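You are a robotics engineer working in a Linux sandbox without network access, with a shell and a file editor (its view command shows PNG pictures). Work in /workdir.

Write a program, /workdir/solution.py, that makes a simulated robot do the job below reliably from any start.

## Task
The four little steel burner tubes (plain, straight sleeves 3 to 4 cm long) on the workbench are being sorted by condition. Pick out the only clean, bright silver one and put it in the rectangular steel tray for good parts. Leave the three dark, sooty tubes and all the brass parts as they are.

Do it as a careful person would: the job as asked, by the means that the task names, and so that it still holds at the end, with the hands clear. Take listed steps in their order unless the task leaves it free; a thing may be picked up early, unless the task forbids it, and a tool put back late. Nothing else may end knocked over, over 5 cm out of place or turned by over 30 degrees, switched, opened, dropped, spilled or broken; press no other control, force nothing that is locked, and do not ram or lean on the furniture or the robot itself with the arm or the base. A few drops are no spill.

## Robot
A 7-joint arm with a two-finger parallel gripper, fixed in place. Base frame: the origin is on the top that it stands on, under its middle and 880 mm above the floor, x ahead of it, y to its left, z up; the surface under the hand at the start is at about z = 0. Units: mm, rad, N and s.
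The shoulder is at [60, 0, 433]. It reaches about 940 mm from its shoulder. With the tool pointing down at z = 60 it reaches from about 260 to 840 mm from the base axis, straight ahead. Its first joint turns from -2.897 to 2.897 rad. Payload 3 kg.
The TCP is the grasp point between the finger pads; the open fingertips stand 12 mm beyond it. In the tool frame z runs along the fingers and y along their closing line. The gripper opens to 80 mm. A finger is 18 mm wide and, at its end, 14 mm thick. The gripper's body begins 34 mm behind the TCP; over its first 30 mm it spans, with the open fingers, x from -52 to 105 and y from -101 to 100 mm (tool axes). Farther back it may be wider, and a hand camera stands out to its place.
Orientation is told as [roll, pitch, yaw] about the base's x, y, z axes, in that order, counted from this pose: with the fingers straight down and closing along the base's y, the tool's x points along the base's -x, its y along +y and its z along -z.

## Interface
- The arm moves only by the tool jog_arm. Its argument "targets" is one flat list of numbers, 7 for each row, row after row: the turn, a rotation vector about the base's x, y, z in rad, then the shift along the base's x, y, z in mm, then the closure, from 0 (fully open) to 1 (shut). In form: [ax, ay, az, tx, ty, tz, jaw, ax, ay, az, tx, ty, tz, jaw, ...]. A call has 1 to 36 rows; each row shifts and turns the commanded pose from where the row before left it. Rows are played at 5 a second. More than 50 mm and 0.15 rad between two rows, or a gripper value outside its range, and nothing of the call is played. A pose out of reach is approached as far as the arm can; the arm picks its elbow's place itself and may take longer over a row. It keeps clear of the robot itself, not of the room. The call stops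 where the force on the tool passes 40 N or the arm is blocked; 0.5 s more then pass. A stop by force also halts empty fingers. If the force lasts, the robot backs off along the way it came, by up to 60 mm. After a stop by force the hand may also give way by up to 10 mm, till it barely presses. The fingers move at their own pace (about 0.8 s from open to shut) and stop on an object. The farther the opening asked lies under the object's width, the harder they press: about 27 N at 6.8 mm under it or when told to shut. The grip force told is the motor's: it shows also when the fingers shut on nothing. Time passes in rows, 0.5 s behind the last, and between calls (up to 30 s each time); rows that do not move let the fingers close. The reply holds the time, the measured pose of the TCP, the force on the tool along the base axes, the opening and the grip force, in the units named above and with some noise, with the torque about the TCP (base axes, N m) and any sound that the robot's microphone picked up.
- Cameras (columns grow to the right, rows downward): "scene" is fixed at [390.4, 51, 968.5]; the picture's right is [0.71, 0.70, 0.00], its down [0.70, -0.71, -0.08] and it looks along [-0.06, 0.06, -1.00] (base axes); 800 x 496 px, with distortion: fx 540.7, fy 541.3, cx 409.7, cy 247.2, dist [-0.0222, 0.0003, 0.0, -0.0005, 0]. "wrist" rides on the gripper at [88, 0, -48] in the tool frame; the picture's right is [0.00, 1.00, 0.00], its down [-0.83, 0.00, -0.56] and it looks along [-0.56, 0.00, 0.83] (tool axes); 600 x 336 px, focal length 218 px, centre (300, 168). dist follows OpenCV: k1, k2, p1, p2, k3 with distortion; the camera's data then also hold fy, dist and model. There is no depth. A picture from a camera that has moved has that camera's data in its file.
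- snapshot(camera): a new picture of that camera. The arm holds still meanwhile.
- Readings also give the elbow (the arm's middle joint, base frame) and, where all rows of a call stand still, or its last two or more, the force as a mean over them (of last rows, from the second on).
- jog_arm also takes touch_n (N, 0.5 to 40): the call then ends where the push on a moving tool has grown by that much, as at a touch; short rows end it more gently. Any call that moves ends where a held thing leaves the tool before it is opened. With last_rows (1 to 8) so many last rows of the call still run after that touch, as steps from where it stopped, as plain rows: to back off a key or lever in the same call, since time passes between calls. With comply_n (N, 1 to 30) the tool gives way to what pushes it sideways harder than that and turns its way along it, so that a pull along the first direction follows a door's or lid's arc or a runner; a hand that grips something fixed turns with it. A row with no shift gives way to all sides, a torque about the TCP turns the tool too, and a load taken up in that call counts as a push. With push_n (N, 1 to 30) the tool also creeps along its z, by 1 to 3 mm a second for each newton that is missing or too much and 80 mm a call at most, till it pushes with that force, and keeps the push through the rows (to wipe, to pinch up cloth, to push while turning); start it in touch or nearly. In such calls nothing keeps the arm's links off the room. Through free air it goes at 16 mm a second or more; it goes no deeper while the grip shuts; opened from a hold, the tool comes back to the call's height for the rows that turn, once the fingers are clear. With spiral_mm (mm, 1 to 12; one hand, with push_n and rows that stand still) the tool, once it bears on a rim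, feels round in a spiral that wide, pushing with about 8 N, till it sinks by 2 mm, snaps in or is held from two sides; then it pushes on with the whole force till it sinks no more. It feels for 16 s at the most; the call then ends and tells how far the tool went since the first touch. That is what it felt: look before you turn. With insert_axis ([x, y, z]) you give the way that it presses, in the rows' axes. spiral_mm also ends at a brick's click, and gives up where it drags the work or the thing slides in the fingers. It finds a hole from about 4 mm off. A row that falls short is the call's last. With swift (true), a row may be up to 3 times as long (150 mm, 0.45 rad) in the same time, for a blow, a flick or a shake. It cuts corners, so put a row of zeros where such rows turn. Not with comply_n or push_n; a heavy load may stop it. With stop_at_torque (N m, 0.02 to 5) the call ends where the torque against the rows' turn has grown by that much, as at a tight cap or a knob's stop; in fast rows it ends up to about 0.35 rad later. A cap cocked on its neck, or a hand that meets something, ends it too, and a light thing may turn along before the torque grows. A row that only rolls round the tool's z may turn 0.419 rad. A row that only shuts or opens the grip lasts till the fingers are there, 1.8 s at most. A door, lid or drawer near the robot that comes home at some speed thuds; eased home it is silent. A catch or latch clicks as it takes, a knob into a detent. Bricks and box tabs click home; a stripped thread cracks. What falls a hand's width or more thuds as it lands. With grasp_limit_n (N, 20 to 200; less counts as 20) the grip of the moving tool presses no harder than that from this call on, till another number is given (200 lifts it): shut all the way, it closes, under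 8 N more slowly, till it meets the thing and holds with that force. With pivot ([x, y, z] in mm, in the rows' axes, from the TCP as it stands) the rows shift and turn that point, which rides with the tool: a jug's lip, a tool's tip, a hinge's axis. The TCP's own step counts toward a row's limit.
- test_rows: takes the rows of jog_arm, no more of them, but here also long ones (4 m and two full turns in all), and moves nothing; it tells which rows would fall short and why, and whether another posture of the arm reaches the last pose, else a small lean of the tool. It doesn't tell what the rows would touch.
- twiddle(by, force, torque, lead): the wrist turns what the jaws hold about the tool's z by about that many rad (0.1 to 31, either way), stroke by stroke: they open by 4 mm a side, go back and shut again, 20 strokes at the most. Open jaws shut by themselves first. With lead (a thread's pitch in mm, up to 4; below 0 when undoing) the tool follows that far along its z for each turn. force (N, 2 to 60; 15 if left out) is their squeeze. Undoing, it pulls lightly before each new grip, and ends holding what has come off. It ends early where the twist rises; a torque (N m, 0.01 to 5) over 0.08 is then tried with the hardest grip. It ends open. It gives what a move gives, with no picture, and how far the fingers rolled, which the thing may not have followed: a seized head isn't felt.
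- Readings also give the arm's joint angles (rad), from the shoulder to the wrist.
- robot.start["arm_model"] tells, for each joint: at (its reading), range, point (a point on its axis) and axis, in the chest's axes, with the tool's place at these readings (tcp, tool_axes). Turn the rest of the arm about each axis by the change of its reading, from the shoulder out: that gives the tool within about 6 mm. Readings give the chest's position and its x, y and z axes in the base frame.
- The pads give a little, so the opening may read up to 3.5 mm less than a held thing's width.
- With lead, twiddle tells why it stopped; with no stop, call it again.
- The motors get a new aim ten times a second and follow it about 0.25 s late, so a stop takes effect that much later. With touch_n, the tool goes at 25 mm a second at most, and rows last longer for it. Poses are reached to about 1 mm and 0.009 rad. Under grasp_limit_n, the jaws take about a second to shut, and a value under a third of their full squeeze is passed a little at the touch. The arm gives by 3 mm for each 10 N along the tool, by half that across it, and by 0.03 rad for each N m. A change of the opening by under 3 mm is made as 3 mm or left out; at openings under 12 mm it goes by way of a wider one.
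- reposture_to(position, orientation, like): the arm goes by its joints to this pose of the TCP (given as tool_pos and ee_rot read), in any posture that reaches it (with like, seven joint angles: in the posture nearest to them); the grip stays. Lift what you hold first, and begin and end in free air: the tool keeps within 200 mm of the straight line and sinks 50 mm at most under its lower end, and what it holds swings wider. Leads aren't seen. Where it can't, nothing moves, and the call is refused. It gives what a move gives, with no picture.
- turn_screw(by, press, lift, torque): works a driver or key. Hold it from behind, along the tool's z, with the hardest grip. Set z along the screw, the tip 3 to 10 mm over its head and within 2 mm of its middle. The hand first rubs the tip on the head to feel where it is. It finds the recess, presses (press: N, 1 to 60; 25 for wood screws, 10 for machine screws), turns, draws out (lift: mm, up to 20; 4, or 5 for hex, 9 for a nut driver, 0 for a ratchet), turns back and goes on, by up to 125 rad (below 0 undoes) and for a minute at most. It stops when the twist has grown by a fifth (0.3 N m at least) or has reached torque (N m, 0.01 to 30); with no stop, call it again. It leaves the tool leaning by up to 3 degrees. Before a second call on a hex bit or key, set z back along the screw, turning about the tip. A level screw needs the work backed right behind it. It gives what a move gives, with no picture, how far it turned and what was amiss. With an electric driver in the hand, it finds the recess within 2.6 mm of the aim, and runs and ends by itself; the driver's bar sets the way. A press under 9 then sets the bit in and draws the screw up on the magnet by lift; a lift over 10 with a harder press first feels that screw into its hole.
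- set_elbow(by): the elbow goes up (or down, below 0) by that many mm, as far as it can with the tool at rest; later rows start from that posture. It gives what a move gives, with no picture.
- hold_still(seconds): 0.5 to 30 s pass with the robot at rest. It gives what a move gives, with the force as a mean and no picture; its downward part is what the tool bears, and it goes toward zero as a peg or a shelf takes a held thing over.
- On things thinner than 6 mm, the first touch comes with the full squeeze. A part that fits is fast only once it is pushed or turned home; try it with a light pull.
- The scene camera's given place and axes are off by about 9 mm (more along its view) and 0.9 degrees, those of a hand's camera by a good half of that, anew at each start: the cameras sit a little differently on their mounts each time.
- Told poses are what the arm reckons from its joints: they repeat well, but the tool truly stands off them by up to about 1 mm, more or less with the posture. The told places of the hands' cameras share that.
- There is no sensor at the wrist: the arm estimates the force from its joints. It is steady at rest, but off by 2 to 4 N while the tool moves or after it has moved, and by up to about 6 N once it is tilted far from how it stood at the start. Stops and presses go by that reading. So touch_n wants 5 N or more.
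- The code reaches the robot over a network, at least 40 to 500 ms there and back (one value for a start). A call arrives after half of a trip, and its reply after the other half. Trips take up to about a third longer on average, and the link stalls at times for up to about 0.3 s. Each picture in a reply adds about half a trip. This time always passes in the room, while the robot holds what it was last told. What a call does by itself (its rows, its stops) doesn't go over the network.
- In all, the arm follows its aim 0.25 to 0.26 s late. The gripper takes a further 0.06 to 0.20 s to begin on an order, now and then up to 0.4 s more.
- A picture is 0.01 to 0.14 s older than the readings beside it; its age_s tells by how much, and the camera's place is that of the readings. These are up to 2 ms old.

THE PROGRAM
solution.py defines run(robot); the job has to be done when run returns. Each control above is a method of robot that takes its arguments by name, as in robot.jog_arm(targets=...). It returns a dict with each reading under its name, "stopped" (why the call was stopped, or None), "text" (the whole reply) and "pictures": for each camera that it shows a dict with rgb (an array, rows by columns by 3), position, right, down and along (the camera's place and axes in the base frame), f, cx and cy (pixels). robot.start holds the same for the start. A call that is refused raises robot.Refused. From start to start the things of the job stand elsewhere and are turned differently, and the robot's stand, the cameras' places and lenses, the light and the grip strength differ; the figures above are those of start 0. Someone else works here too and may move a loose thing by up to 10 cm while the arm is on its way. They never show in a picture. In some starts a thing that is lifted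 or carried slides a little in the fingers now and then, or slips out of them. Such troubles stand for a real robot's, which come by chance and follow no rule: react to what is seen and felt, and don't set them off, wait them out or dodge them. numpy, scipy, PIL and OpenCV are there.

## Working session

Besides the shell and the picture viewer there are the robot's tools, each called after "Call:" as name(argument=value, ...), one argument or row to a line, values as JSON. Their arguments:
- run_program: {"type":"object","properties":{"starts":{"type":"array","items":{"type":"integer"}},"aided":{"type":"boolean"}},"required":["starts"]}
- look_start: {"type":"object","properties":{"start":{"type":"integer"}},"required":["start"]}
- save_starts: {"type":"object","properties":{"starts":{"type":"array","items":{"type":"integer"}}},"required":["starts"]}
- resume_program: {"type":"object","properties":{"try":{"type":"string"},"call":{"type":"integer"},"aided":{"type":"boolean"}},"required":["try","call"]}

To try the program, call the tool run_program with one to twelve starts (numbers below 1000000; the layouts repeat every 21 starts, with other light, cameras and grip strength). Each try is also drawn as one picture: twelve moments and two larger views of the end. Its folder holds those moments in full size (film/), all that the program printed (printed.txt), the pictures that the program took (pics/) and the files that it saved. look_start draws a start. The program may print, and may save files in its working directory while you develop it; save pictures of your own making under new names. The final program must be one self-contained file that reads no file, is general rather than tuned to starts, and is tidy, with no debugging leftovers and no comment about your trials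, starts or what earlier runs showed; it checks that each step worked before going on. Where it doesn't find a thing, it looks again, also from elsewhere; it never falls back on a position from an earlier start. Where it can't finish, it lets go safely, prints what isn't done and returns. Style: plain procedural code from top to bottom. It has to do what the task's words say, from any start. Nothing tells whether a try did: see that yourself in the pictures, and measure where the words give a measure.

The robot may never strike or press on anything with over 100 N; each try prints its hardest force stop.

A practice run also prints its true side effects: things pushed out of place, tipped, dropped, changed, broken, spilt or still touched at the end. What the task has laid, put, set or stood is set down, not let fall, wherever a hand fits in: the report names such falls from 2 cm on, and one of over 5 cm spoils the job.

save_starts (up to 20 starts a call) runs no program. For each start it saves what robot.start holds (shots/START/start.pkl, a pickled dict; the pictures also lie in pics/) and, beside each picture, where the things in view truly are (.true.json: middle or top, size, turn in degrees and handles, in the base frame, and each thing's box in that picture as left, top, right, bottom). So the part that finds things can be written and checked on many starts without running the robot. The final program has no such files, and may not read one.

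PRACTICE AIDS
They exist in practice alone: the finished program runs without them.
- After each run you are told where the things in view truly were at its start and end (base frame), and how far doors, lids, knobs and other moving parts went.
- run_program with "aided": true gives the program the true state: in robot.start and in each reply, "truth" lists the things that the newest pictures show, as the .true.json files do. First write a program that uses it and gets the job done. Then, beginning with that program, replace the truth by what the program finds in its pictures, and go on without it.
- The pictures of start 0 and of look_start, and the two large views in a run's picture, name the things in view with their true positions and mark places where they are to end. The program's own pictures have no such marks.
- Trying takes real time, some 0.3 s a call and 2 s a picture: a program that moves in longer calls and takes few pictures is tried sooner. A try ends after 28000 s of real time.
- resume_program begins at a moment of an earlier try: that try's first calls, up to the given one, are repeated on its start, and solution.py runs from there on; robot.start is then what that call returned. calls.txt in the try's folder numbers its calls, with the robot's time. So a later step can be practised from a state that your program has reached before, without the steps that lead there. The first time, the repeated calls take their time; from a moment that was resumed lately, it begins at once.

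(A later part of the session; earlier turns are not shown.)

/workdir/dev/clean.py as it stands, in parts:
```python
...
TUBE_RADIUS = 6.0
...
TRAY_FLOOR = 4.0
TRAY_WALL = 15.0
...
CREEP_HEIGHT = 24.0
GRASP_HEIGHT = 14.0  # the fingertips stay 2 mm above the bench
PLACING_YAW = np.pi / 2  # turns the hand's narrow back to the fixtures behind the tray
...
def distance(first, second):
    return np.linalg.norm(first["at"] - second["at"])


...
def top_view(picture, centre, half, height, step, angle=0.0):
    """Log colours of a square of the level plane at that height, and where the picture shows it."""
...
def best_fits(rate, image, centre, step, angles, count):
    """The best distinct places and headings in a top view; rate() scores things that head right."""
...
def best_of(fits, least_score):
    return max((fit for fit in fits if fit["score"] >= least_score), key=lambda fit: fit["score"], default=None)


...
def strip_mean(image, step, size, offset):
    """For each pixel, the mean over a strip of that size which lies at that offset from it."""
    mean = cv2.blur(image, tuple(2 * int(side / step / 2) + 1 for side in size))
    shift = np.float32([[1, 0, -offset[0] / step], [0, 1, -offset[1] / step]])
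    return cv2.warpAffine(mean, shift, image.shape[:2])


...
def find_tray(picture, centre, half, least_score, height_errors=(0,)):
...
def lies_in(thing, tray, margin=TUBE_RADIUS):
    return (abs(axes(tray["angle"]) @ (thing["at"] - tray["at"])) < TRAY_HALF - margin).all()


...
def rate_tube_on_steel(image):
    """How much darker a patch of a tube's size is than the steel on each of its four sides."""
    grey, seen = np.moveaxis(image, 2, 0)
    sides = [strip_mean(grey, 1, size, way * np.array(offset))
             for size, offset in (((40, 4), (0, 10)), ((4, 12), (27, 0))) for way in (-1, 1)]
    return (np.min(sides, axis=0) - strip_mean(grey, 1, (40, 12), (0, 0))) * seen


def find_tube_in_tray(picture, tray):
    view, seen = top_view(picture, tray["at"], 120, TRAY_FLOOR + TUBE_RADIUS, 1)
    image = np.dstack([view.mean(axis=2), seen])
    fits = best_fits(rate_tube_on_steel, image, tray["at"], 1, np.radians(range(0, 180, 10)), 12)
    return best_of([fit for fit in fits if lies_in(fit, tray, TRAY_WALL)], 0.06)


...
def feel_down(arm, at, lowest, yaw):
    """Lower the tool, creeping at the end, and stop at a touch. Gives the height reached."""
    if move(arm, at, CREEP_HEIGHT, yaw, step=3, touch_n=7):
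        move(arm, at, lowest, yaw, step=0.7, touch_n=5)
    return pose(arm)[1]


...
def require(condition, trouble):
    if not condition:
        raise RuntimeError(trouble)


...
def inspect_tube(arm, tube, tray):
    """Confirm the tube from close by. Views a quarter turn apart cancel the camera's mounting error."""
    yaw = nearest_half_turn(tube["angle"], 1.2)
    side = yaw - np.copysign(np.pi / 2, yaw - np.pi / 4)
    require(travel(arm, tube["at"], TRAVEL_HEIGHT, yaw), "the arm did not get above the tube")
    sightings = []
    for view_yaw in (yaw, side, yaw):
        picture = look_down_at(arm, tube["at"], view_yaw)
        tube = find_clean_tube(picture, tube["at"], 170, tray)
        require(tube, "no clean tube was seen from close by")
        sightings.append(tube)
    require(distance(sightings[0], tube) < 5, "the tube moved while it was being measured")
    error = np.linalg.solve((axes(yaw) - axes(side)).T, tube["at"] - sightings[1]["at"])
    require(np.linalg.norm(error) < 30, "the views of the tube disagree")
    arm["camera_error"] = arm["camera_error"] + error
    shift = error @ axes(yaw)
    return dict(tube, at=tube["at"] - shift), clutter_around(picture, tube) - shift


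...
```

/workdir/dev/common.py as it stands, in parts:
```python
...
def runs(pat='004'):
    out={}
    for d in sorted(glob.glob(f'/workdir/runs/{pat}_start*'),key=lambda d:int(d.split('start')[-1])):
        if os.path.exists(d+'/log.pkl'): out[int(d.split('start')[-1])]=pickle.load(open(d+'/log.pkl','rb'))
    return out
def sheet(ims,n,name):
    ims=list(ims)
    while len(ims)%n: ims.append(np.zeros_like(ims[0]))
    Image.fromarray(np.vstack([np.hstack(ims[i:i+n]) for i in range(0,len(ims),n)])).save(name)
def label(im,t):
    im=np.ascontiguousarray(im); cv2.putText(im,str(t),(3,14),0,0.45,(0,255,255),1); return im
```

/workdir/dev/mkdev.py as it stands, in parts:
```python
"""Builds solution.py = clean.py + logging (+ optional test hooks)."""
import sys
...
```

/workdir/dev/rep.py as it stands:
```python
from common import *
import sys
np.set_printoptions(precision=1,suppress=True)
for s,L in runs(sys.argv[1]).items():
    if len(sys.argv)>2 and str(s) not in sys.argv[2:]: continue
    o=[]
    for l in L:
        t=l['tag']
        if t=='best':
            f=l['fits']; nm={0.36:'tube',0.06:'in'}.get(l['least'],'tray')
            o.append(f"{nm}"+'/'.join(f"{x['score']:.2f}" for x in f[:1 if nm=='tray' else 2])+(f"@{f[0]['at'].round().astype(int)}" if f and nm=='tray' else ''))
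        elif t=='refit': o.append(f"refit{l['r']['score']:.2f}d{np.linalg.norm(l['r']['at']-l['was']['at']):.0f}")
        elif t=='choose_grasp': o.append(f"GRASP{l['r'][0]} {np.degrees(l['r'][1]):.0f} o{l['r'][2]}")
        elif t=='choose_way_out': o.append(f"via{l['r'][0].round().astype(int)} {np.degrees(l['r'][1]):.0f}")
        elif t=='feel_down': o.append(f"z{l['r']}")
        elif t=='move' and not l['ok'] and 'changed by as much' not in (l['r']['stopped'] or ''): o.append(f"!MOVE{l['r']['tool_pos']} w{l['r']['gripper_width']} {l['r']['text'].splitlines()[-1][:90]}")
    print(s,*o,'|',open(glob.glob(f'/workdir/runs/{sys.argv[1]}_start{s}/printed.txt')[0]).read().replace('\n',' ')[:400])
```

Call:
run_program(
  starts=[0,1,2,3,4,5,6,7],
)

```text
start 0: the program ran to its end; ended at 102 s after 53 calls; force stops 0; side effects: none; picture: runs/008_start0/film.png
truly, at the start (base frame, mm): burner tube middle [276.0, 206.0, 6.0], turned 164.0 degrees; steel parts tray middle [566.0, -10.0, 11.0], turned 136.0 degrees; clamp lever middle [558.0, 210.0, 210.0], turned to 0.0 degrees (shut 0.0, open 90.0); top left small parts cabinet drawer middle [494.0, 543.0, 248.0], slid to 0.0 (shut 0.0, open 125.0); clamp ram middle [580.0, 190.0, 170.0], slid to 0.0 (shut 0.0, open 32.0); second left small parts cabinet drawer middle [494.0, 543.0, 175.0], slid to 0.0 (shut 0.0, open 125.0); domed cap middle [268.0, 284.0, 24.0], turned 0.0 degrees; short domed cap middle [279.0, 254.0, 20.0], turned 0.0 degrees; domed cap middle [232.0, 293.0, 25.0], turned 0.0 degrees; short burner tube middle [380.0, 218.0, 7.0], turned 40.0 degrees; top second small parts cabinet drawer middle [592.0, 543.0, 248.0], slid to 0.0 (shut 0.0, open 125.0); sealing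 pad middle [580.0, 190.0, 103.0], slid to -0.0 (shut 0.0, open 13.0); perforated disc middle [263.0, 357.0, 1.0], turned 0.0 degrees; domed cap middle [196.0, 294.0, 25.0], turned 0.0 degrees; third left small parts cabinet drawer middle [494.0, 543.0, 102.0], slid to 0.0 (shut 0.0, open 125.0); burner tube middle [370.0, 161.0, 6.0], turned 0.0 degrees
truly, at the end (base frame, mm): burner tube middle [565.0, -2.0, 10.0], turned -162.0 degrees; steel parts tray middle [566.0, -10.0, 11.0], turned 136.0 degrees; clamp ram middle [580.0, 190.0, 170.0], slid to 0.0 (shut 0.0, open 32.0); clamp lever middle [558.0, 210.0, 210.0], turned to 0.0 degrees (shut 0.0, open 90.0); sealing pad middle [580.0, 190.0, 103.0], slid to -0.0 (shut 0.0, open 13.0); hand pump middle [680.0, 180.0, 123.0], slid to -0.0 (shut 0.0, open 40.0); vent button middle [635.0, 170.0, 32.0], slid to -0.0 (shut 0.0, open 4.0); gauge needle middle [658.0, 248.0, 103.0], turned to -0.0 degrees (shut 0.0, open 275.0); lid of the wax tin middle [770.0, 130.0, 20.0], turned 0.0 degrees; tin of wax middle [770.0, 130.0, 11.0], turned 0.0 degrees; burner tube middle [370.0, 161.0, 6.0], turned 0.0 degrees; short burner tube middle [380.0, 218.0, 7.0], turned 40.0 degrees; burner tube middle [263.0, 130.0, 6.0], turned 20.0 degrees; brass wire wheel middle [860.0, 280.0, 135.0], turned to 0.0 degrees (shut 0.0, open 360.0); short domed cap middle [279.0, 254.0, 20.0], turned 0.0 degrees; domed cap middle [268.0, 284.0, 24.0], turned 0.0 degrees
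truly, parts that move: clamp lever turns from 0 (shut) to 90 (open) degrees: 0 at the start, 0 to 0 on the way, 0 at the end; top left small parts cabinet drawer slides from 0 (shut) to 125 (open) mm: 0 at the start, 0 to 0 on the way, 0 at the end; clamp ram slides from 0 (shut) to 32 (open) mm: 0 at the start, 0 to 0 on the way, 0 at the end; second left small parts cabinet drawer slides from 0 (shut) to 125 (open) mm: 0 at the start, 0 to 0 on the way, 0 at the end; top second small parts cabinet drawer slides from 0 (shut) to 125 (open) mm: 0 at the start, 0 to 0 on the way, 0 at the end; sealing pad slides from 0 (shut) to 13 (open) mm: -0 at the start, -0 to -0 on the way, -0 at the end; third left small parts cabinet drawer slides from 0 (shut) to 125 (open) mm: 0 at the start, 0 to 0 on the way, 0 at the end; second second small parts cabinet drawer slides from 0 (shut) to 125 (open) mm: 0 at the start, 0 to 0 on the way, 0 at the end
MODE ['droplift']
Attempt 1: the tube slipped out of the fingers.
Done: the clean tube lies in the tray.

start 1: the program ran to its end; ended at 109 s after 53 calls; force stops 0; side effects: none; picture: runs/008_start1/film.png
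truly, at the start (base frame, mm): burner tube middle [326.0, 206.0, 6.0], turned 164.0 degrees; steel parts tray middle [704.0, -50.0, 11.0], turned 89.0 degrees; clamp lever middle [608.0, 210.0, 210.0], turned to 0.0 degrees (shut 0.0, open 90.0); clamp ram middle [630.0, 190.0, 170.0], slid to 0.0 (shut 0.0, open 32.0); sealing pad middle [630.0, 190.0, 103.0], slid to -0.0 (shut 0.0, open 13.0); burner tube middle [420.0, 161.0, 6.0], turned 0.0 degrees; hand pump middle [730.0, 180.0, 123.0], slid to -0.0 (shut 0.0, open 40.0); burner tube middle [313.0, 130.0, 6.0], turned 20.0 degrees; vent button middle [685.0, 170.0, 32.0], slid to -0.0 (shut 0.0, open 4.0); short burner tube middle [430.0, 218.0, 7.0], turned 40.0 degrees; short domed cap middle [329.0, 254.0, 20.0], turned 0.0 degrees
truly, at the end (base frame, mm): burner tube middle [701.0, -51.0, 10.0], turned -180.0 degrees; steel parts tray middle [704.0, -50.0, 11.0], turned 89.0 degrees; hand pump middle [730.0, 180.0, 123.0], slid to -0.0 (shut 0.0, open 40.0); clamp ram middle [630.0, 190.0, 170.0], slid to 0.0 (shut 0.0, open 32.0); sealing pad middle [630.0, 190.0, 103.0], slid to -0.0 (shut 0.0, open 13.0); clamp lever middle [608.0, 210.0, 210.0], turned to 0.0 degrees (shut 0.0, open 90.0); vent button middle [685.0, 170.0, 32.0], slid to -0.0 (shut 0.0, open 4.0); lid of the wax tin middle [820.0, 130.0, 20.0], turned 0.0 degrees; tin of wax middle [820.0, 130.0, 11.0], turned 0.0 degrees; gauge needle middle [708.0, 248.0, 103.0], turned to -0.0 degrees (shut 0.0, open 275.0); brass wire wheel middle [910.0, 280.0, 135.0], turned to 0.0 degrees (shut 0.0, open 360.0); burner tube middle [420.0, 161.0, 6.0], turned 0.0 degrees; brass tube brush middle [1089.0, 10.0, 7.0], turned -8.0 degrees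; short burner tube middle [430.0, 218.0, 7.0], turned 40.0 degrees
truly, parts that move: clamp lever turns from 0 (shut) to 90 (open) degrees: 0 at the start, 0 to 0 on the way, 0 at the end; clamp ram slides from 0 (shut) to 32 (open) mm: 0 at the start, 0 to 0 on the way, 0 at the end; sealing pad slides from 0 (shut) to 13 (open) mm: -0 at the start, -0 to -0 on the way, -0 at the end; hand pump slides from 0 (shut) to 40 (open) mm: -0 at the start, -0 to -0 on the way, -0 at the end; vent button slides from 0 (shut) to 4 (open) mm: -0 at the start, -0 to -0 on the way, -0 at the end; brass wire wheel turns from 0 (shut) to 360 (open) degrees: 0 at the start, 0 to 0 on the way, 0 at the end; polisher start button slides from 0 (shut) to 4 (open) mm: -0 at the start, -0 to -0 on the way, -0 at the end; gauge needle turns from 0 (shut) to 275 (open) degrees: -0 at the start, -0 to -0 on the way, -0 at the end
MODE ['dropvia']
Attempt 1: the tube slipped out of the fingers.
Done: the clean tube lies in the tray.

start 2: the program ran to its end; ended at 64 s after 32 calls; force stops 0; side effects: burner tube was let fall 2 cm into its place; picture: runs/008_start2/film.png
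truly, at the start (base frame, mm): burner tube middle [276.0, 206.0, 6.0], turned 164.0 degrees; steel parts tray middle [524.0, -46.0, 11.0], turned 77.0 degrees; clamp lever middle [558.0, 210.0, 210.0], turned to 0.0 degrees (shut 0.0, open 90.0); clamp ram middle [580.0, 190.0, 170.0], slid to 0.0 (shut 0.0, open 32.0); sealing pad middle [580.0, 190.0, 103.0], slid to -0.0 (shut 0.0, open 13.0); hand pump middle [680.0, 180.0, 123.0], slid to -0.0 (shut 0.0, open 40.0); vent button middle [635.0, 170.0, 32.0], slid to -0.0 (shut 0.0, open 4.0); burner tube middle [370.0, 161.0, 6.0], turned 0.0 degrees; short burner tube middle [380.0, 218.0, 7.0], turned 40.0 degrees; burner tube middle [263.0, 130.0, 6.0], turned 20.0 degrees; lid of the wax tin middle [770.0, 130.0, 20.0], turned 0.0 degrees
truly, at the end (base frame, mm): burner tube middle [527.0, -53.0, 10.0], turned 0.0 degrees; steel parts tray middle [524.0, -46.0, 11.0], turned 77.0 degrees; clamp ram middle [580.0, 190.0, 170.0], slid to 0.0 (shut 0.0, open 32.0); clamp lever middle [558.0, 210.0, 210.0], turned to 0.0 degrees (shut 0.0, open 90.0); sealing pad middle [580.0, 190.0, 103.0], slid to -0.0 (shut 0.0, open 13.0); hand pump middle [680.0, 180.0, 123.0], slid to -0.0 (shut 0.0, open 40.0); vent button middle [635.0, 170.0, 32.0], slid to -0.0 (shut 0.0, open 4.0); burner tube middle [370.0, 161.0, 6.0], turned 0.0 degrees; gauge needle middle [658.0, 248.0, 103.0], turned to -0.0 degrees (shut 0.0, open 275.0); lid of the wax tin middle [770.0, 130.0, 20.0], turned 0.0 degrees; tin of wax middle [770.0, 130.0, 11.0], turned 0.0 degrees; short burner tube middle [380.0, 218.0, 7.0], turned 40.0 degrees; burner tube middle [263.0, 130.0, 6.0], turned 20.0 degrees; short domed cap middle [279.0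, 254.0, 20.0], turned 0.0 degrees; knurled ring nut middle [221.0, 208.0, 4.0], turned 0.0 degrees
truly, parts that move: clamp lever turns from 0 (shut) to 90 (open) degrees: 0 at the start, 0 to 0 on the way, 0 at the end; clamp ram slides from 0 (shut) to 32 (open) mm: 0 at the start, 0 to 0 on the way, 0 at the end; sealing pad slides from 0 (shut) to 13 (open) mm: -0 at the start, -0 to -0 on the way, -0 at the end; hand pump slides from 0 (shut) to 40 (open) mm: -0 at the start, -0 to -0 on the way, -0 at the end; vent button slides from 0 (shut) to 4 (open) mm: -0 at the start, -0 to -0 on the way, -0 at the end; gauge needle turns from 0 (shut) to 275 (open) degrees: -0 at the start, -0 to -0 on the way, -0 at the end
MODE ['drop0']
Attempt 1: the tube slipped out of the fingers.
Done: the clean tube lies in the tray.

start 3: the program ran to its end; ended at 109 s after 57 calls; force stops 0; side effects: none; picture: runs/008_start3/film.png
truly, at the start (base frame, mm): burner tube middle [226.0, 256.0, 6.0], turned 164.0 degrees; steel parts tray middle [468.0, 13.0, 11.0], turned 65.0 degrees; clamp ram middle [530.0, 240.0, 170.0], slid to 0.0 (shut 0.0, open 32.0); clamp lever middle [508.0, 260.0, 210.0], turned to 0.0 degrees (shut 0.0, open 90.0); sealing pad middle [530.0, 240.0, 103.0], slid to -0.0 (shut 0.0, open 13.0); hand pump middle [630.0, 230.0, 123.0], slid to -0.0 (shut 0.0, open 40.0); vent button middle [585.0, 220.0, 32.0], slid to -0.0 (shut 0.0, open 4.0); burner tube middle [320.0, 211.0, 6.0], turned 0.0 degrees
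truly, at the end (base frame, mm): burner tube middle [467.0, 17.0, 10.0], turned -180.0 degrees; steel parts tray middle [468.0, 13.0, 11.0], turned 65.0 degrees; clamp ram middle [530.0, 240.0, 170.0], slid to 0.0 (shut 0.0, open 32.0); clamp lever middle [508.0, 260.0, 210.0], turned to 0.0 degrees (shut 0.0, open 90.0); sealing pad middle [530.0, 240.0, 103.0], slid to -0.0 (shut 0.0, open 13.0); hand pump middle [630.0, 230.0, 123.0], slid to -0.0 (shut 0.0, open 40.0); vent button middle [585.0, 220.0, 32.0], slid to -0.0 (shut 0.0, open 4.0); burner tube middle [320.0, 211.0, 6.0], turned 0.0 degrees; gauge needle middle [608.0, 298.0, 103.0], turned to -0.0 degrees (shut 0.0, open 275.0); lid of the wax tin middle [720.0, 180.0, 20.0], turned 0.0 degrees; short burner tube middle [330.0, 268.0, 7.0], turned 40.0 degrees; tin of wax middle [720.0, 180.0, 11.0], turned 0.0 degrees; burner tube middle [213.0, 180.0, 6.0], turned 20.0 degrees; short domed cap middle [229.0, 304.0, 20.0], turned 0.0 degrees; knurled ring nut middle [171.0, 258.0, 4.0], turned 0.0 degrees; knurled ring nut middle [173.0, 276.0, 4.0], turned 0.0 degrees
truly, parts that move: clamp ram slides from 0 (shut) to 32 (open) mm: 0 at the start, 0 to 0 on the way, 0 at the end; clamp lever turns from 0 (shut) to 90 (open) degrees: 0 at the start, 0 to 0 on the way, 0 at the end; sealing pad slides from 0 (shut) to 13 (open) mm: -0 at the start, -0 to -0 on the way, -0 at the end; hand pump slides from 0 (shut) to 40 (open) mm: -0 at the start, -0 to -0 on the way, -0 at the end; vent button slides from 0 (shut) to 4 (open) mm: -0 at the start, -0 to -0 on the way, -0 at the end; gauge needle turns from 0 (shut) to 275 (open) degrees: -0 at the start, -0 to -0 on the way, -0 at the end
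MODE ['drop105']
Attempt 1: the tube slipped out of the fingers.
Done: the clean tube lies in the tray.

start 4: the program ran to its end; ended at 74 s after 34 calls; force stops 0; side effects: none; picture: runs/008_start4/film.png
truly, at the start (base frame, mm): burner tube middle [326.0, 206.0, 6.0], turned 164.0 degrees; steel parts tray middle [582.0, 13.0, 11.0], turned 150.0 degrees; clamp lever middle [608.0, 210.0, 210.0], turned to 0.0 degrees (shut 0.0, open 90.0); clamp ram middle [630.0, 190.0, 170.0], slid to 0.0 (shut 0.0, open 32.0); sealing pad middle [630.0, 190.0, 103.0], slid to -0.0 (shut 0.0, open 13.0); hand pump middle [730.0, 180.0, 123.0], slid to -0.0 (shut 0.0, open 40.0); gauge needle middle [708.0, 248.0, 103.0], turned to -0.0 degrees (shut 0.0, open 275.0); burner tube middle [420.0, 161.0, 6.0], turned 0.0 degrees; short burner tube middle [430.0, 218.0, 7.0], turned 40.0 degrees; vent button middle [685.0, 170.0, 32.0], slid to -0.0 (shut 0.0, open 4.0); short domed cap middle [329.0, 254.0, 20.0], turned 0.0 degrees; domed cap middle [318.0, 284.0, 24.0], turned 0.0 degrees; burner tube middle [313.0, 130.0, 6.0], turned 20.0 degrees; domed cap middle [282.0, 293.0, 25.0], turned 0.0 degrees; knurled ring nut middle [271.0, 208.0, 4.0], turned 0.0 degrees; knurled ring nut middle [273.0, 226.0, 4.0], turned 0.0 degrees
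truly, at the end (base frame, mm): burner tube middle [621.0, 27.0, 10.0], turned -177.0 degrees; steel parts tray middle [582.0, 13.0, 11.0], turned 150.0 degrees; clamp ram middle [630.0, 190.0, 170.0], slid to 0.0 (shut 0.0, open 32.0); clamp lever middle [608.0, 210.0, 210.0], turned to 0.0 degrees (shut 0.0, open 90.0); sealing pad middle [630.0, 190.0, 103.0], slid to -0.0 (shut 0.0, open 13.0); hand pump middle [730.0, 180.0, 123.0], slid to -0.0 (shut 0.0, open 40.0); vent button middle [685.0, 170.0, 32.0], slid to -0.0 (shut 0.0, open 4.0); gauge needle middle [708.0, 248.0, 103.0], turned to -0.0 degrees (shut 0.0, open 275.0); lid of the wax tin middle [820.0, 130.0, 20.0], turned 0.0 degrees; tin of wax middle [820.0, 130.0, 11.0], turned 0.0 degrees; short domed cap middle [329.0, 254.0, 20.0], turned 0.0 degrees; domed cap middle [318.0, 284.0, 24.0], turned 0.0 degrees; brass wire wheel middle [910.0, 280.0, 135.0], turned to 0.0 degrees (shut 0.0, open 360.0); domed cap middle [282.0, 293.0, 25.0], turned 0.0 degrees
truly, parts that move: clamp lever turns from 0 (shut) to 90 (open) degrees: 0 at the start, 0 to 0 on the way, 0 at the end; clamp ram slides from 0 (shut) to 32 (open) mm: 0 at the start, 0 to 0 on the way, 0 at the end; sealing pad slides from 0 (shut) to 13 (open) mm: -0 at the start, -0 to -0 on the way, -0 at the end; hand pump slides from 0 (shut) to 40 (open) mm: -0 at the start, -0 to -0 on the way, -0 at the end; gauge needle turns from 0 (shut) to 275 (open) degrees: -0 at the start, -0 to -0 on the way, -0 at the end; vent button slides from 0 (shut) to 4 (open) mm: -0 at the start, -0 to -0 on the way, -0 at the end; brass wire wheel turns from 0 (shut) to 360 (open) degrees: 0 at the start, 0 to 0 on the way, 0 at the end
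MODE ['drop75']
Attempt 1: the tube slipped out of the fingers.
Done: the clean tube lies in the tray.

start 5: the program ran to its end; ended at 176 s after 71 calls; force stops 0; side effects: none; picture: runs/008_start5/film.png
truly, at the start (base frame, mm): burner tube middle [276.0, 206.0, 6.0], turned 164.0 degrees; steel parts tray middle [553.0, -4.0, 11.0], turned -165.0 degrees; clamp ram middle [580.0, 190.0, 170.0], slid to 0.0 (shut 0.0, open 32.0); clamp lever middle [558.0, 210.0, 210.0], turned to 0.0 degrees (shut 0.0, open 90.0); sealing pad middle [580.0, 190.0, 103.0], slid to -0.0 (shut 0.0, open 13.0); hand pump middle [680.0, 180.0, 123.0], slid to -0.0 (shut 0.0, open 40.0); vent button middle [635.0, 170.0, 32.0], slid to -0.0 (shut 0.0, open 4.0); burner tube middle [370.0, 161.0, 6.0], turned 0.0 degrees; burner tube middle [263.0, 130.0, 6.0], turned 20.0 degrees; lid of the wax tin middle [770.0, 130.0, 20.0], turned 0.0 degrees; gauge needle middle [658.0, 248.0, 103.0], turned to -0.0 degrees (shut 0.0, open 275.0)
truly, at the end (base frame, mm): burner tube middle [553.0, 2.0, 10.0], turned 178.0 degrees; steel parts tray middle [553.0, -4.0, 11.0], turned -165.0 degrees; clamp ram middle [580.0, 190.0, 170.0], slid to 0.0 (shut 0.0, open 32.0); clamp lever middle [558.0, 210.0, 210.0], turned to 0.0 degrees (shut 0.0, open 90.0); sealing pad middle [580.0, 190.0, 103.0], slid to -0.0 (shut 0.0, open 13.0); hand pump middle [680.0, 180.0, 123.0], slid to -0.0 (shut 0.0, open 40.0); vent button middle [635.0, 170.0, 32.0], slid to -0.0 (shut 0.0, open 4.0); gauge needle middle [658.0, 248.0, 103.0], turned to -0.0 degrees (shut 0.0, open 275.0); lid of the wax tin middle [770.0, 130.0, 20.0], turned 0.0 degrees; burner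 tube middle [370.0, 161.0, 6.0], turned 0.0 degrees; tin of wax middle [770.0, 130.0, 11.0], turned 0.0 degrees; short burner tube middle [380.0, 218.0, 7.0], turned 40.0 degrees; burner tube middle [263.0, 130.0, 6.0], turned 20.0 degrees; short domed cap middle [279.0, 254.0, 20.0], turned 0.0 degrees; brass wire wheel middle [860.0, 280.0, 135.0], turned to 0.0 degrees (shut 0.0, open 360.0); knurled ring nut middle [221.0, 208.0, 4.0], turned 0.0 degrees
truly, parts that move: clamp ram slides from 0 (shut) to 32 (open) mm: 0 at the start, 0 to 0 on the way, 0 at the end; clamp lever turns from 0 (shut) to 90 (open) degrees: 0 at the start, 0 to 0 on the way, 0 at the end; sealing pad slides from 0 (shut) to 13 (open) mm: -0 at the start, -0 to -0 on the way, -0 at the end; hand pump slides from 0 (shut) to 40 (open) mm: -0 at the start, -0 to -0 on the way, -0 at the end; vent button slides from 0 (shut) to 4 (open) mm: -0 at the start, -0 to -0 on the way, -0 at the end; gauge needle turns from 0 (shut) to 275 (open) degrees: -0 at the start, -0 to -0 on the way, -0 at the end; brass wire wheel turns from 0 (shut) to 360 (open) degrees: 0 at the start, 0 to 0 on the way, 0 at the end
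MODE ['traymy']
Attempt 1: the tray is no longer where it was.
Done: the clean tube lies in the tray.

start 6: the program ran to its end; ended at 96 s after 43 calls; force stops 0; side effects: none; picture: runs/008_start6/film.png
truly, at the start (base frame, mm): burner tube middle [326.0, 206.0, 6.0], turned 164.0 degrees; steel parts tray middle [633.0, -77.0, 11.0], turned -158.0 degrees; 19 mm spanner middle [313.0, 606.0, 399.0], turned -102.0 degrees; top left small parts cabinet drawer middle [545.0, 543.0, 248.0], slid to 0.0 (shut 0.0, open 125.0); domed cap middle [282.0, 293.0, 25.0], turned 0.0 degrees; domed cap middle [246.0, 294.0, 25.0], turned 0.0 degrees; domed cap middle [318.0, 284.0, 24.0], turned 0.0 degrees; second left small parts cabinet drawer middle [545.0, 543.0, 175.0], slid to 0.0 (shut 0.0, open 125.0); domed cap middle [215.0, 294.0, 26.0], turned 0.0 degrees; air chamber middle [193.0, 334.0, 21.0], turned -33.0 degrees; perforated disc middle [313.0, 357.0, 1.0], turned 0.0 degrees; short domed cap middle [329.0, 254.0, 20.0], turned 0.0 degrees; air chamber middle [150.0, 335.0, 21.0], turned 55.0 degrees; knurled ring nut middle [270.0, 242.0, 4.0], turned 0.0 degrees; burner nozzle middle [163.0, 273.0, 17.0], turned 0.0 degrees; air chamber middle [113.0, 333.0, 21.0], turned 92.0 degrees
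truly, at the end (base frame, mm): burner tube middle [635.0, -75.0, 10.0], turned -180.0 degrees; steel parts tray middle [633.0, -77.0, 11.0], turned -159.0 degrees; clamp ram middle [630.0, 190.0, 170.0], slid to 0.0 (shut 0.0, open 32.0); sealing pad middle [630.0, 190.0, 103.0], slid to -0.0 (shut 0.0, open 13.0); hand pump middle [730.0, 180.0, 123.0], slid to -0.0 (shut 0.0, open 40.0); clamp lever middle [608.0, 210.0, 210.0], turned to 0.0 degrees (shut 0.0, open 90.0); vent button middle [685.0, 170.0, 32.0], slid to -0.0 (shut 0.0, open 4.0); lid of the wax tin middle [820.0, 130.0, 20.0], turned 0.0 degrees; tin of wax middle [820.0, 130.0, 11.0], turned 0.0 degrees; gauge needle middle [708.0, 248.0, 103.0], turned to -0.0 degrees (shut 0.0, open 275.0); burner tube middle [420.0, 161.0, 6.0], turned 0.0 degrees; short burner tube middle [430.0, 218.0, 7.0], turned 40.0 degrees; burner tube middle [313.0, 130.0, 6.0], turned 20.0 degrees
truly, parts that move: top left small parts cabinet drawer slides from 0 (shut) to 125 (open) mm: 0 at the start, 0 to 0 on the way, 0 at the end; second left small parts cabinet drawer slides from 0 (shut) to 125 (open) mm: 0 at the start, 0 to 0 on the way, 0 at the end; clamp lever turns from 0 (shut) to 90 (open) degrees: 0 at the start, 0 to 0 on the way, 0 at the end; clamp ram slides from 0 (shut) to 32 (open) mm: 0 at the start, 0 to 0 on the way, 0 at the end; hand pump slides from 0 (shut) to 40 (open) mm: -0 at the start, -0 to -0 on the way, -0 at the end; sealing pad slides from 0 (shut) to 13 (open) mm: -0 at the start, -0 to -0 on the way, -0 at the end; vent button slides from 0 (shut) to 4 (open) mm: -0 at the start, -0 to -0 on the way, -0 at the end; gauge needle turns from 0 (shut) to 275 (open) degrees: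 -0 at the start, -0 to -0 on the way, -0 at the end
MODE ['tubex', 'late40']
Attempt 1: the tube is no longer where it was.
Done: the clean tube lies in the tray.

start 7: the program ran to its end; ended at 79 s after 35 calls; force stops 0; side effects: none; picture: runs/008_start7/film.png
truly, at the start (base frame, mm): burner tube middle [226.0, 256.0, 6.0], turned 164.0 degrees; steel parts tray middle [407.0, 6.0, 11.0], turned -8.0 degrees
truly, at the end (base frame, mm): burner tube middle [405.0, 2.0, 10.0], turned -178.0 degrees; steel parts tray middle [407.0, 6.0, 11.0], turned -8.0 degrees; clamp ram middle [530.0, 240.0, 170.0], slid to 0.0 (shut 0.0, open 32.0); clamp lever middle [508.0, 260.0, 210.0], turned to 0.0 degrees (shut 0.0, open 90.0); sealing pad middle [530.0, 240.0, 103.0], slid to -0.0 (shut 0.0, open 13.0); burner tube middle [320.0, 211.0, 6.0], turned 0.0 degrees; burner tube middle [213.0, 180.0, 6.0], turned 20.0 degrees; vent button middle [585.0, 220.0, 32.0], slid to -0.0 (shut 0.0, open 4.0); hand pump middle [630.0, 230.0, 123.0], slid to -0.0 (shut 0.0, open 40.0); short burner tube middle [330.0, 268.0, 7.0], turned 40.0 degrees; gauge needle middle [608.0, 298.0, 103.0], turned to -0.0 degrees (shut 0.0, open 275.0); short domed cap middle [229.0, 304.0, 20.0], turned 0.0 degrees; knurled ring nut middle [171.0, 258.0, 4.0], turned 0.0 degrees; lid of the wax tin middle [720.0, 180.0, 20.0], turned 0.0 degrees; knurled ring nut middle [156.0, 259.0, 4.0], turned 0.0 degrees; knurled ring nut middle [173.0, 276.0, 4.0], turned 0.0 degrees
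truly, parts that move: clamp lever turns from 0 (shut) to 90 (open) degrees: 0 at the start, 0 to 0 on the way, 0 at the end; clamp ram slides from 0 (shut) to 32 (open) mm: 0 at the start, 0 to 0 on the way, 0 at the end; sealing pad slides from 0 (shut) to 13 (open) mm: -0 at the start, -0 to -0 on the way, -0 at the end; hand pump slides from 0 (shut) to 40 (open) mm: -0 at the start, -0 to -0 on the way, -0 at the end; vent button slides from 0 (shut) to 4 (open) mm: -0 at the start, -0 to -0 on the way, -0 at the end; gauge needle turns from 0 (shut) to 275 (open) degrees: -0 at the start, -0 to -0 on the way, -0 at the end
MODE ['noscene', 'trayx']
Done: the clean tube lies in the tray.
```

```bash
cd /workdir/dev; python3 rep.py 008 | sed 's/Done: the clean tube lies in the tray./OK/' | cut -c1-620; cat > v3.py <<'E'
from common import *
import sys
R=runs(sys.argv[1]); ims=[]
for a in sys.argv[2:]:
    s,i=map(int,a.split(':')); l=[l for l in R[s] if l['tag']=='look'][i]
    ims.append(label(cv2.resize(l['p']['rgb'],(600,336)),a))
sheet(ims,2,'/tmp/a.png')
E
python3 v3.py 008 0:6 3:6 4:-1 7:1
```

```text
0 tray0.96@[562   1] tube1.00/0.12 tube0.91/0.81 tube1.00/0.13 tube0.96/0.14 GRASP[276.8 207.7] 75 o32 refit0.54d4 z13.8 via[328  99] 75 tray0.95@[560   3] tube1.00/0.11 tube0.91/0.12 tube0.97/0.06 tube0.86/0.14 GRASP[273.7 193.5] 75 o32 refit0.58d3 z12.7 via[350 101] 75 tray0.59@[565  -7] z17.3 tray0.92@[566  -8] in0.26 | MODE ['droplift'] Attempt 1: the tube slipped out of the fingers. OK 
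1 tray0.79@[710 -48] tube1.00/0.10 tube0.95/0.27 tube0.93/0.48 tube0.91/0.29 GRASP[325.6 207.2] 75 o32 refit0.50d8 z14.7 via[381 100] 75 tray0.78@[710 -48] tube1.00/0.22 tube0.96/0.49 tube0.95/0.42 tube0.96/0.33 GRASP[380.7  98.8] 75 o32 refit0.59d7 z14.4 via[490  49] 75 tray0.37@[700 -54] z17.7 tray0.86@[702 -52] in0.36/0.07 | MODE ['dropvia'] Attempt 1: the tube slipped out of the fingers. OK 
2 tray0.77@[527 -51] tube0.98/0.13 tube0.96/0.09 tube0.89/0.79 tube1.00/0.08 GRASP[275.9 206.5] 75 o32 refit0.48d4 z14.3 via[341 106] 75 tray0.75@[527 -51] tube0.11/0.07 tray0.92@[521 -50] in0.27 | MODE ['drop0'] Attempt 1: the tube slipped out of the fingers. OK 
3 tray0.84@[473  22] tube0.95/0.02 tube0.99/0.92 tube0.98/0.07 tube1.00/0.11 GRASP[226.3 256.8] 75 o32 refit0.54d3 z14.1 via[304 166] 6 tray0.86@[473  22] tube0.68/0.05 tube1.00/0.15 tube0.72/0.08 tube1.00/0.33 GRASP[395.9  83.1] 90 o32 refit0.62d1 z13.8 via[410  37] 90 tray0.46@[469  11] tray0.39@[469  11] z17.8 tray0.94@[467  11] in0.14 | MODE ['drop105'] Attempt 1: the tube slipped out of the fingers. OK 
4 tray0.82@[573  10] tube1.00/0.08 tube0.99/0.12 tube0.93/0.47 tube0.97/0.75 GRASP[327.  207.2] 75 o32 refit0.45d4 z13.6 via[384 101] 75 tray0.82@[573  10] tube0.08/0.05 tray0.94@[581  10] in tray0.89@[581  15] in0.08 | MODE ['drop75'] Attempt 1: the tube slipped out of the fingers. OK 
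5 tray0.81@[552  -2] tube1.00/0.10 tube1.00/0.47 tube0.98/0.88 tube0.98/0.92 GRASP[275.4 207. ] 75 o32 refit0.55d1 z13.8 via[325  98] 75 tray0.26@[ 572 -107] tray0.25@[ 574 -118] tray0.25@[ 570 -106] tray0.25@[ 572 -120] tray0.26@[ 570 -106] z14.2 tray0.80@[552  -2] tube1.00/0.06 tube1.00/0.95 tube1.00/0.10 tube1.00/0.93 GRASP[274.8 206.7] 75 o32 refit0.53d1 z13.5 via[325  97] 75 tray0.61@[552  -4] z17.4 tray0.91@[552  -4] in0.24 | MODE ['traymy'] Attempt 1: the tray is no longer where it was. OK 
6 tray0.94@[644 -80] tube1.00/0.24 tube0.92/0.09 tube1.00/0.89 tube0.98/0.13 GRASP[366.2 197.1] 75 o32 refit0.62d40 tray0.93@[644 -80] tube1.00/0.24 tube1.00/0.94 tube0.97/0.87 tube0.98/0.89 GRASP[326.7 206.1] 75 o32 refit0.56d2 z12.8 via[388 102] 75 tray0.53@[635 -81] z17.2 tray0.92@[633 -80] in0.21 | MODE ['tubex', 'late40'] Attempt 1: the tube is no longer where it was. OK 
7 tray0.02@[ 36 -70] tube0.00/0.00 tray0.52@[412 -12] tube0.98/0.89 tray0.91@[411  -6] tube1.00/0.18 tube0.90/0.11 tube0.99/0.96 GRASP[226.  257.4] 75 o32 refit0.47d8 z13.0 via[305 168] 6 tray0.40@[405  -2] tray0.46@[403  -2] z17.0 tray0.87@[406   4] in0.23 | MODE ['noscene', 'trayx'] OK 
```

View /tmp/a.png

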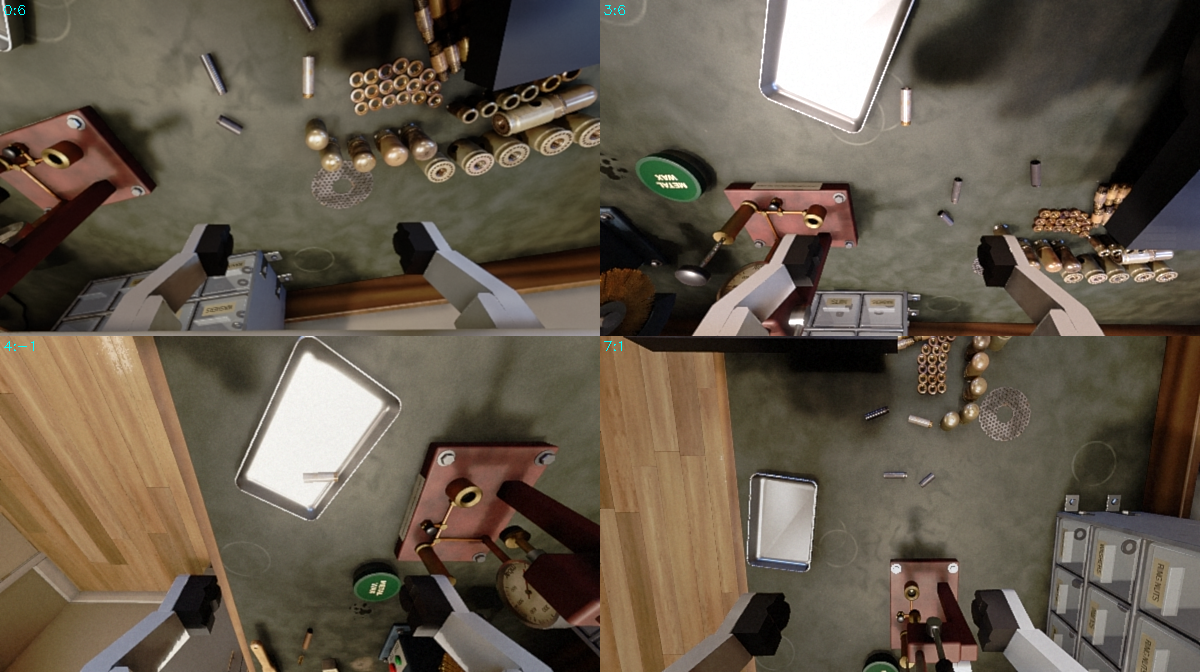

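```bash
cd /workdir/dev; cat > e4.py <<'E'
from common import *
from clean import *
def f(p,tray,w):
    view,seen=top_view(p,tray['at'],120,TRAY_FLOOR+TUBE_RADIUS,1)
    fits=best_fits(rate_tube_on_steel,np.dstack([view@np.float32(w),seen]),tray['at'],1,np.radians(range(0,180,10)),12)
    return max([x['score'] for x in fits if lies_in(x,tray,TRAY_WALL)]+[0])
pos=[];neg=[]
for pat in('006','007','008'):
  for s,L in runs(pat).items():
    looks=[l for l in L if l['tag']=='look']
    for l in looks: l['p']['clear']=np.float32(l['p']['clear'])
    tray=[l for l in L if l['tag']=='best'][-2]['fits'][0]
    pos.append((looks[-1]['p'],tray))
    if (pat,s)==('008',4): pos.append((looks[-2]['p'],tray)); continue
    if (pat,s)==('008',2): continue
    for l in looks[:-1]:
        if l['tool'][2]>150:
            t=find_tray(l['p'],tray['at'],150,0.55)
            if t: neg.append((l['p'],t))
for w in([1/3]*3,[0,0,1]):
    print(w,'+',*[f"{f(p,t,w):.2f}" for p,t in pos]); print('-',len(neg),*[f"{x:.3f}" for x in sorted(f(p,t,w) for p,t in neg)[-6:]])
E
python3 e4.py
```

```text
[0.3333333333333333, 0.3333333333333333, 0.3333333333333333] + 0.19 0.28 0.21 0.29 0.12 0.28 0.27 0.27 0.21 0.24 0.23 0.31 0.26 0.36 0.27 0.14 0.08 0.00 0.24 0.21 0.23
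- 25 0.000 0.000 0.000 0.000 0.000 0.000
[0, 0, 1] + 0.20 0.33 0.24 0.33 0.16 0.34 0.32 0.33 0.26 0.27 0.28 0.35 0.32 0.39 0.31 0.17 0.09 0.00 0.29 0.26 0.28
- 25 0.000 0.000 0.000 0.000 0.000 0.000
```

```bash
cd /workdir/dev; python3 - <<'E'
s=open('clean.py').read()
def rep(a,b):
    global s
    assert s.count(a)==1,(s.count(a),a)
    s=s.replace(a,b)
rep('''    """How much darker a patch of a tube's size is than the steel on each of its four sides."""
    grey, seen = np.moveaxis(image, 2, 0)
    sides = [strip_mean(grey,''','''    """How much darker, in blue, a patch of a tube's size is than the steel on each of its four sides."""
    blue, seen = np.moveaxis(image, 2, 0)
    sides = [strip_mean(blue,''')
rep("- strip_mean(grey, 1, (40, 12)","- strip_mean(blue, 1, (40, 12)")
rep("np.dstack([view.mean(axis=2), seen])","np.dstack([view[..., 2], seen])")
rep("TRAY_WALL)], 0.06)","TRAY_WALL)], 0.05)")
rep("GRASP_HEIGHT = 14.0  # the fingertips stay 2 mm above the bench","GRASP_HEIGHT = 13.6  # the fingertips stay just above the bench")
rep("step=0.7","step=0.6")
rep('''    require(distance(sightings[0], tube) < 5''','''    require(best_of(sightings, 0.5), "the tube does not look clean from close by")
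    require(distance(sightings[0], tube) < 5''')
open('clean.py','w').write(s)
E
sed -i "s/0.06:'in'/0.05:'in',0.5:'clean'/" rep.py
python3 mkhook.py 8=drop90 9=drop75 10=late13 11=drop90 12=traymx 13=drop75; python3 mkdev.py h_fault.py
```

```text
(no output)
```

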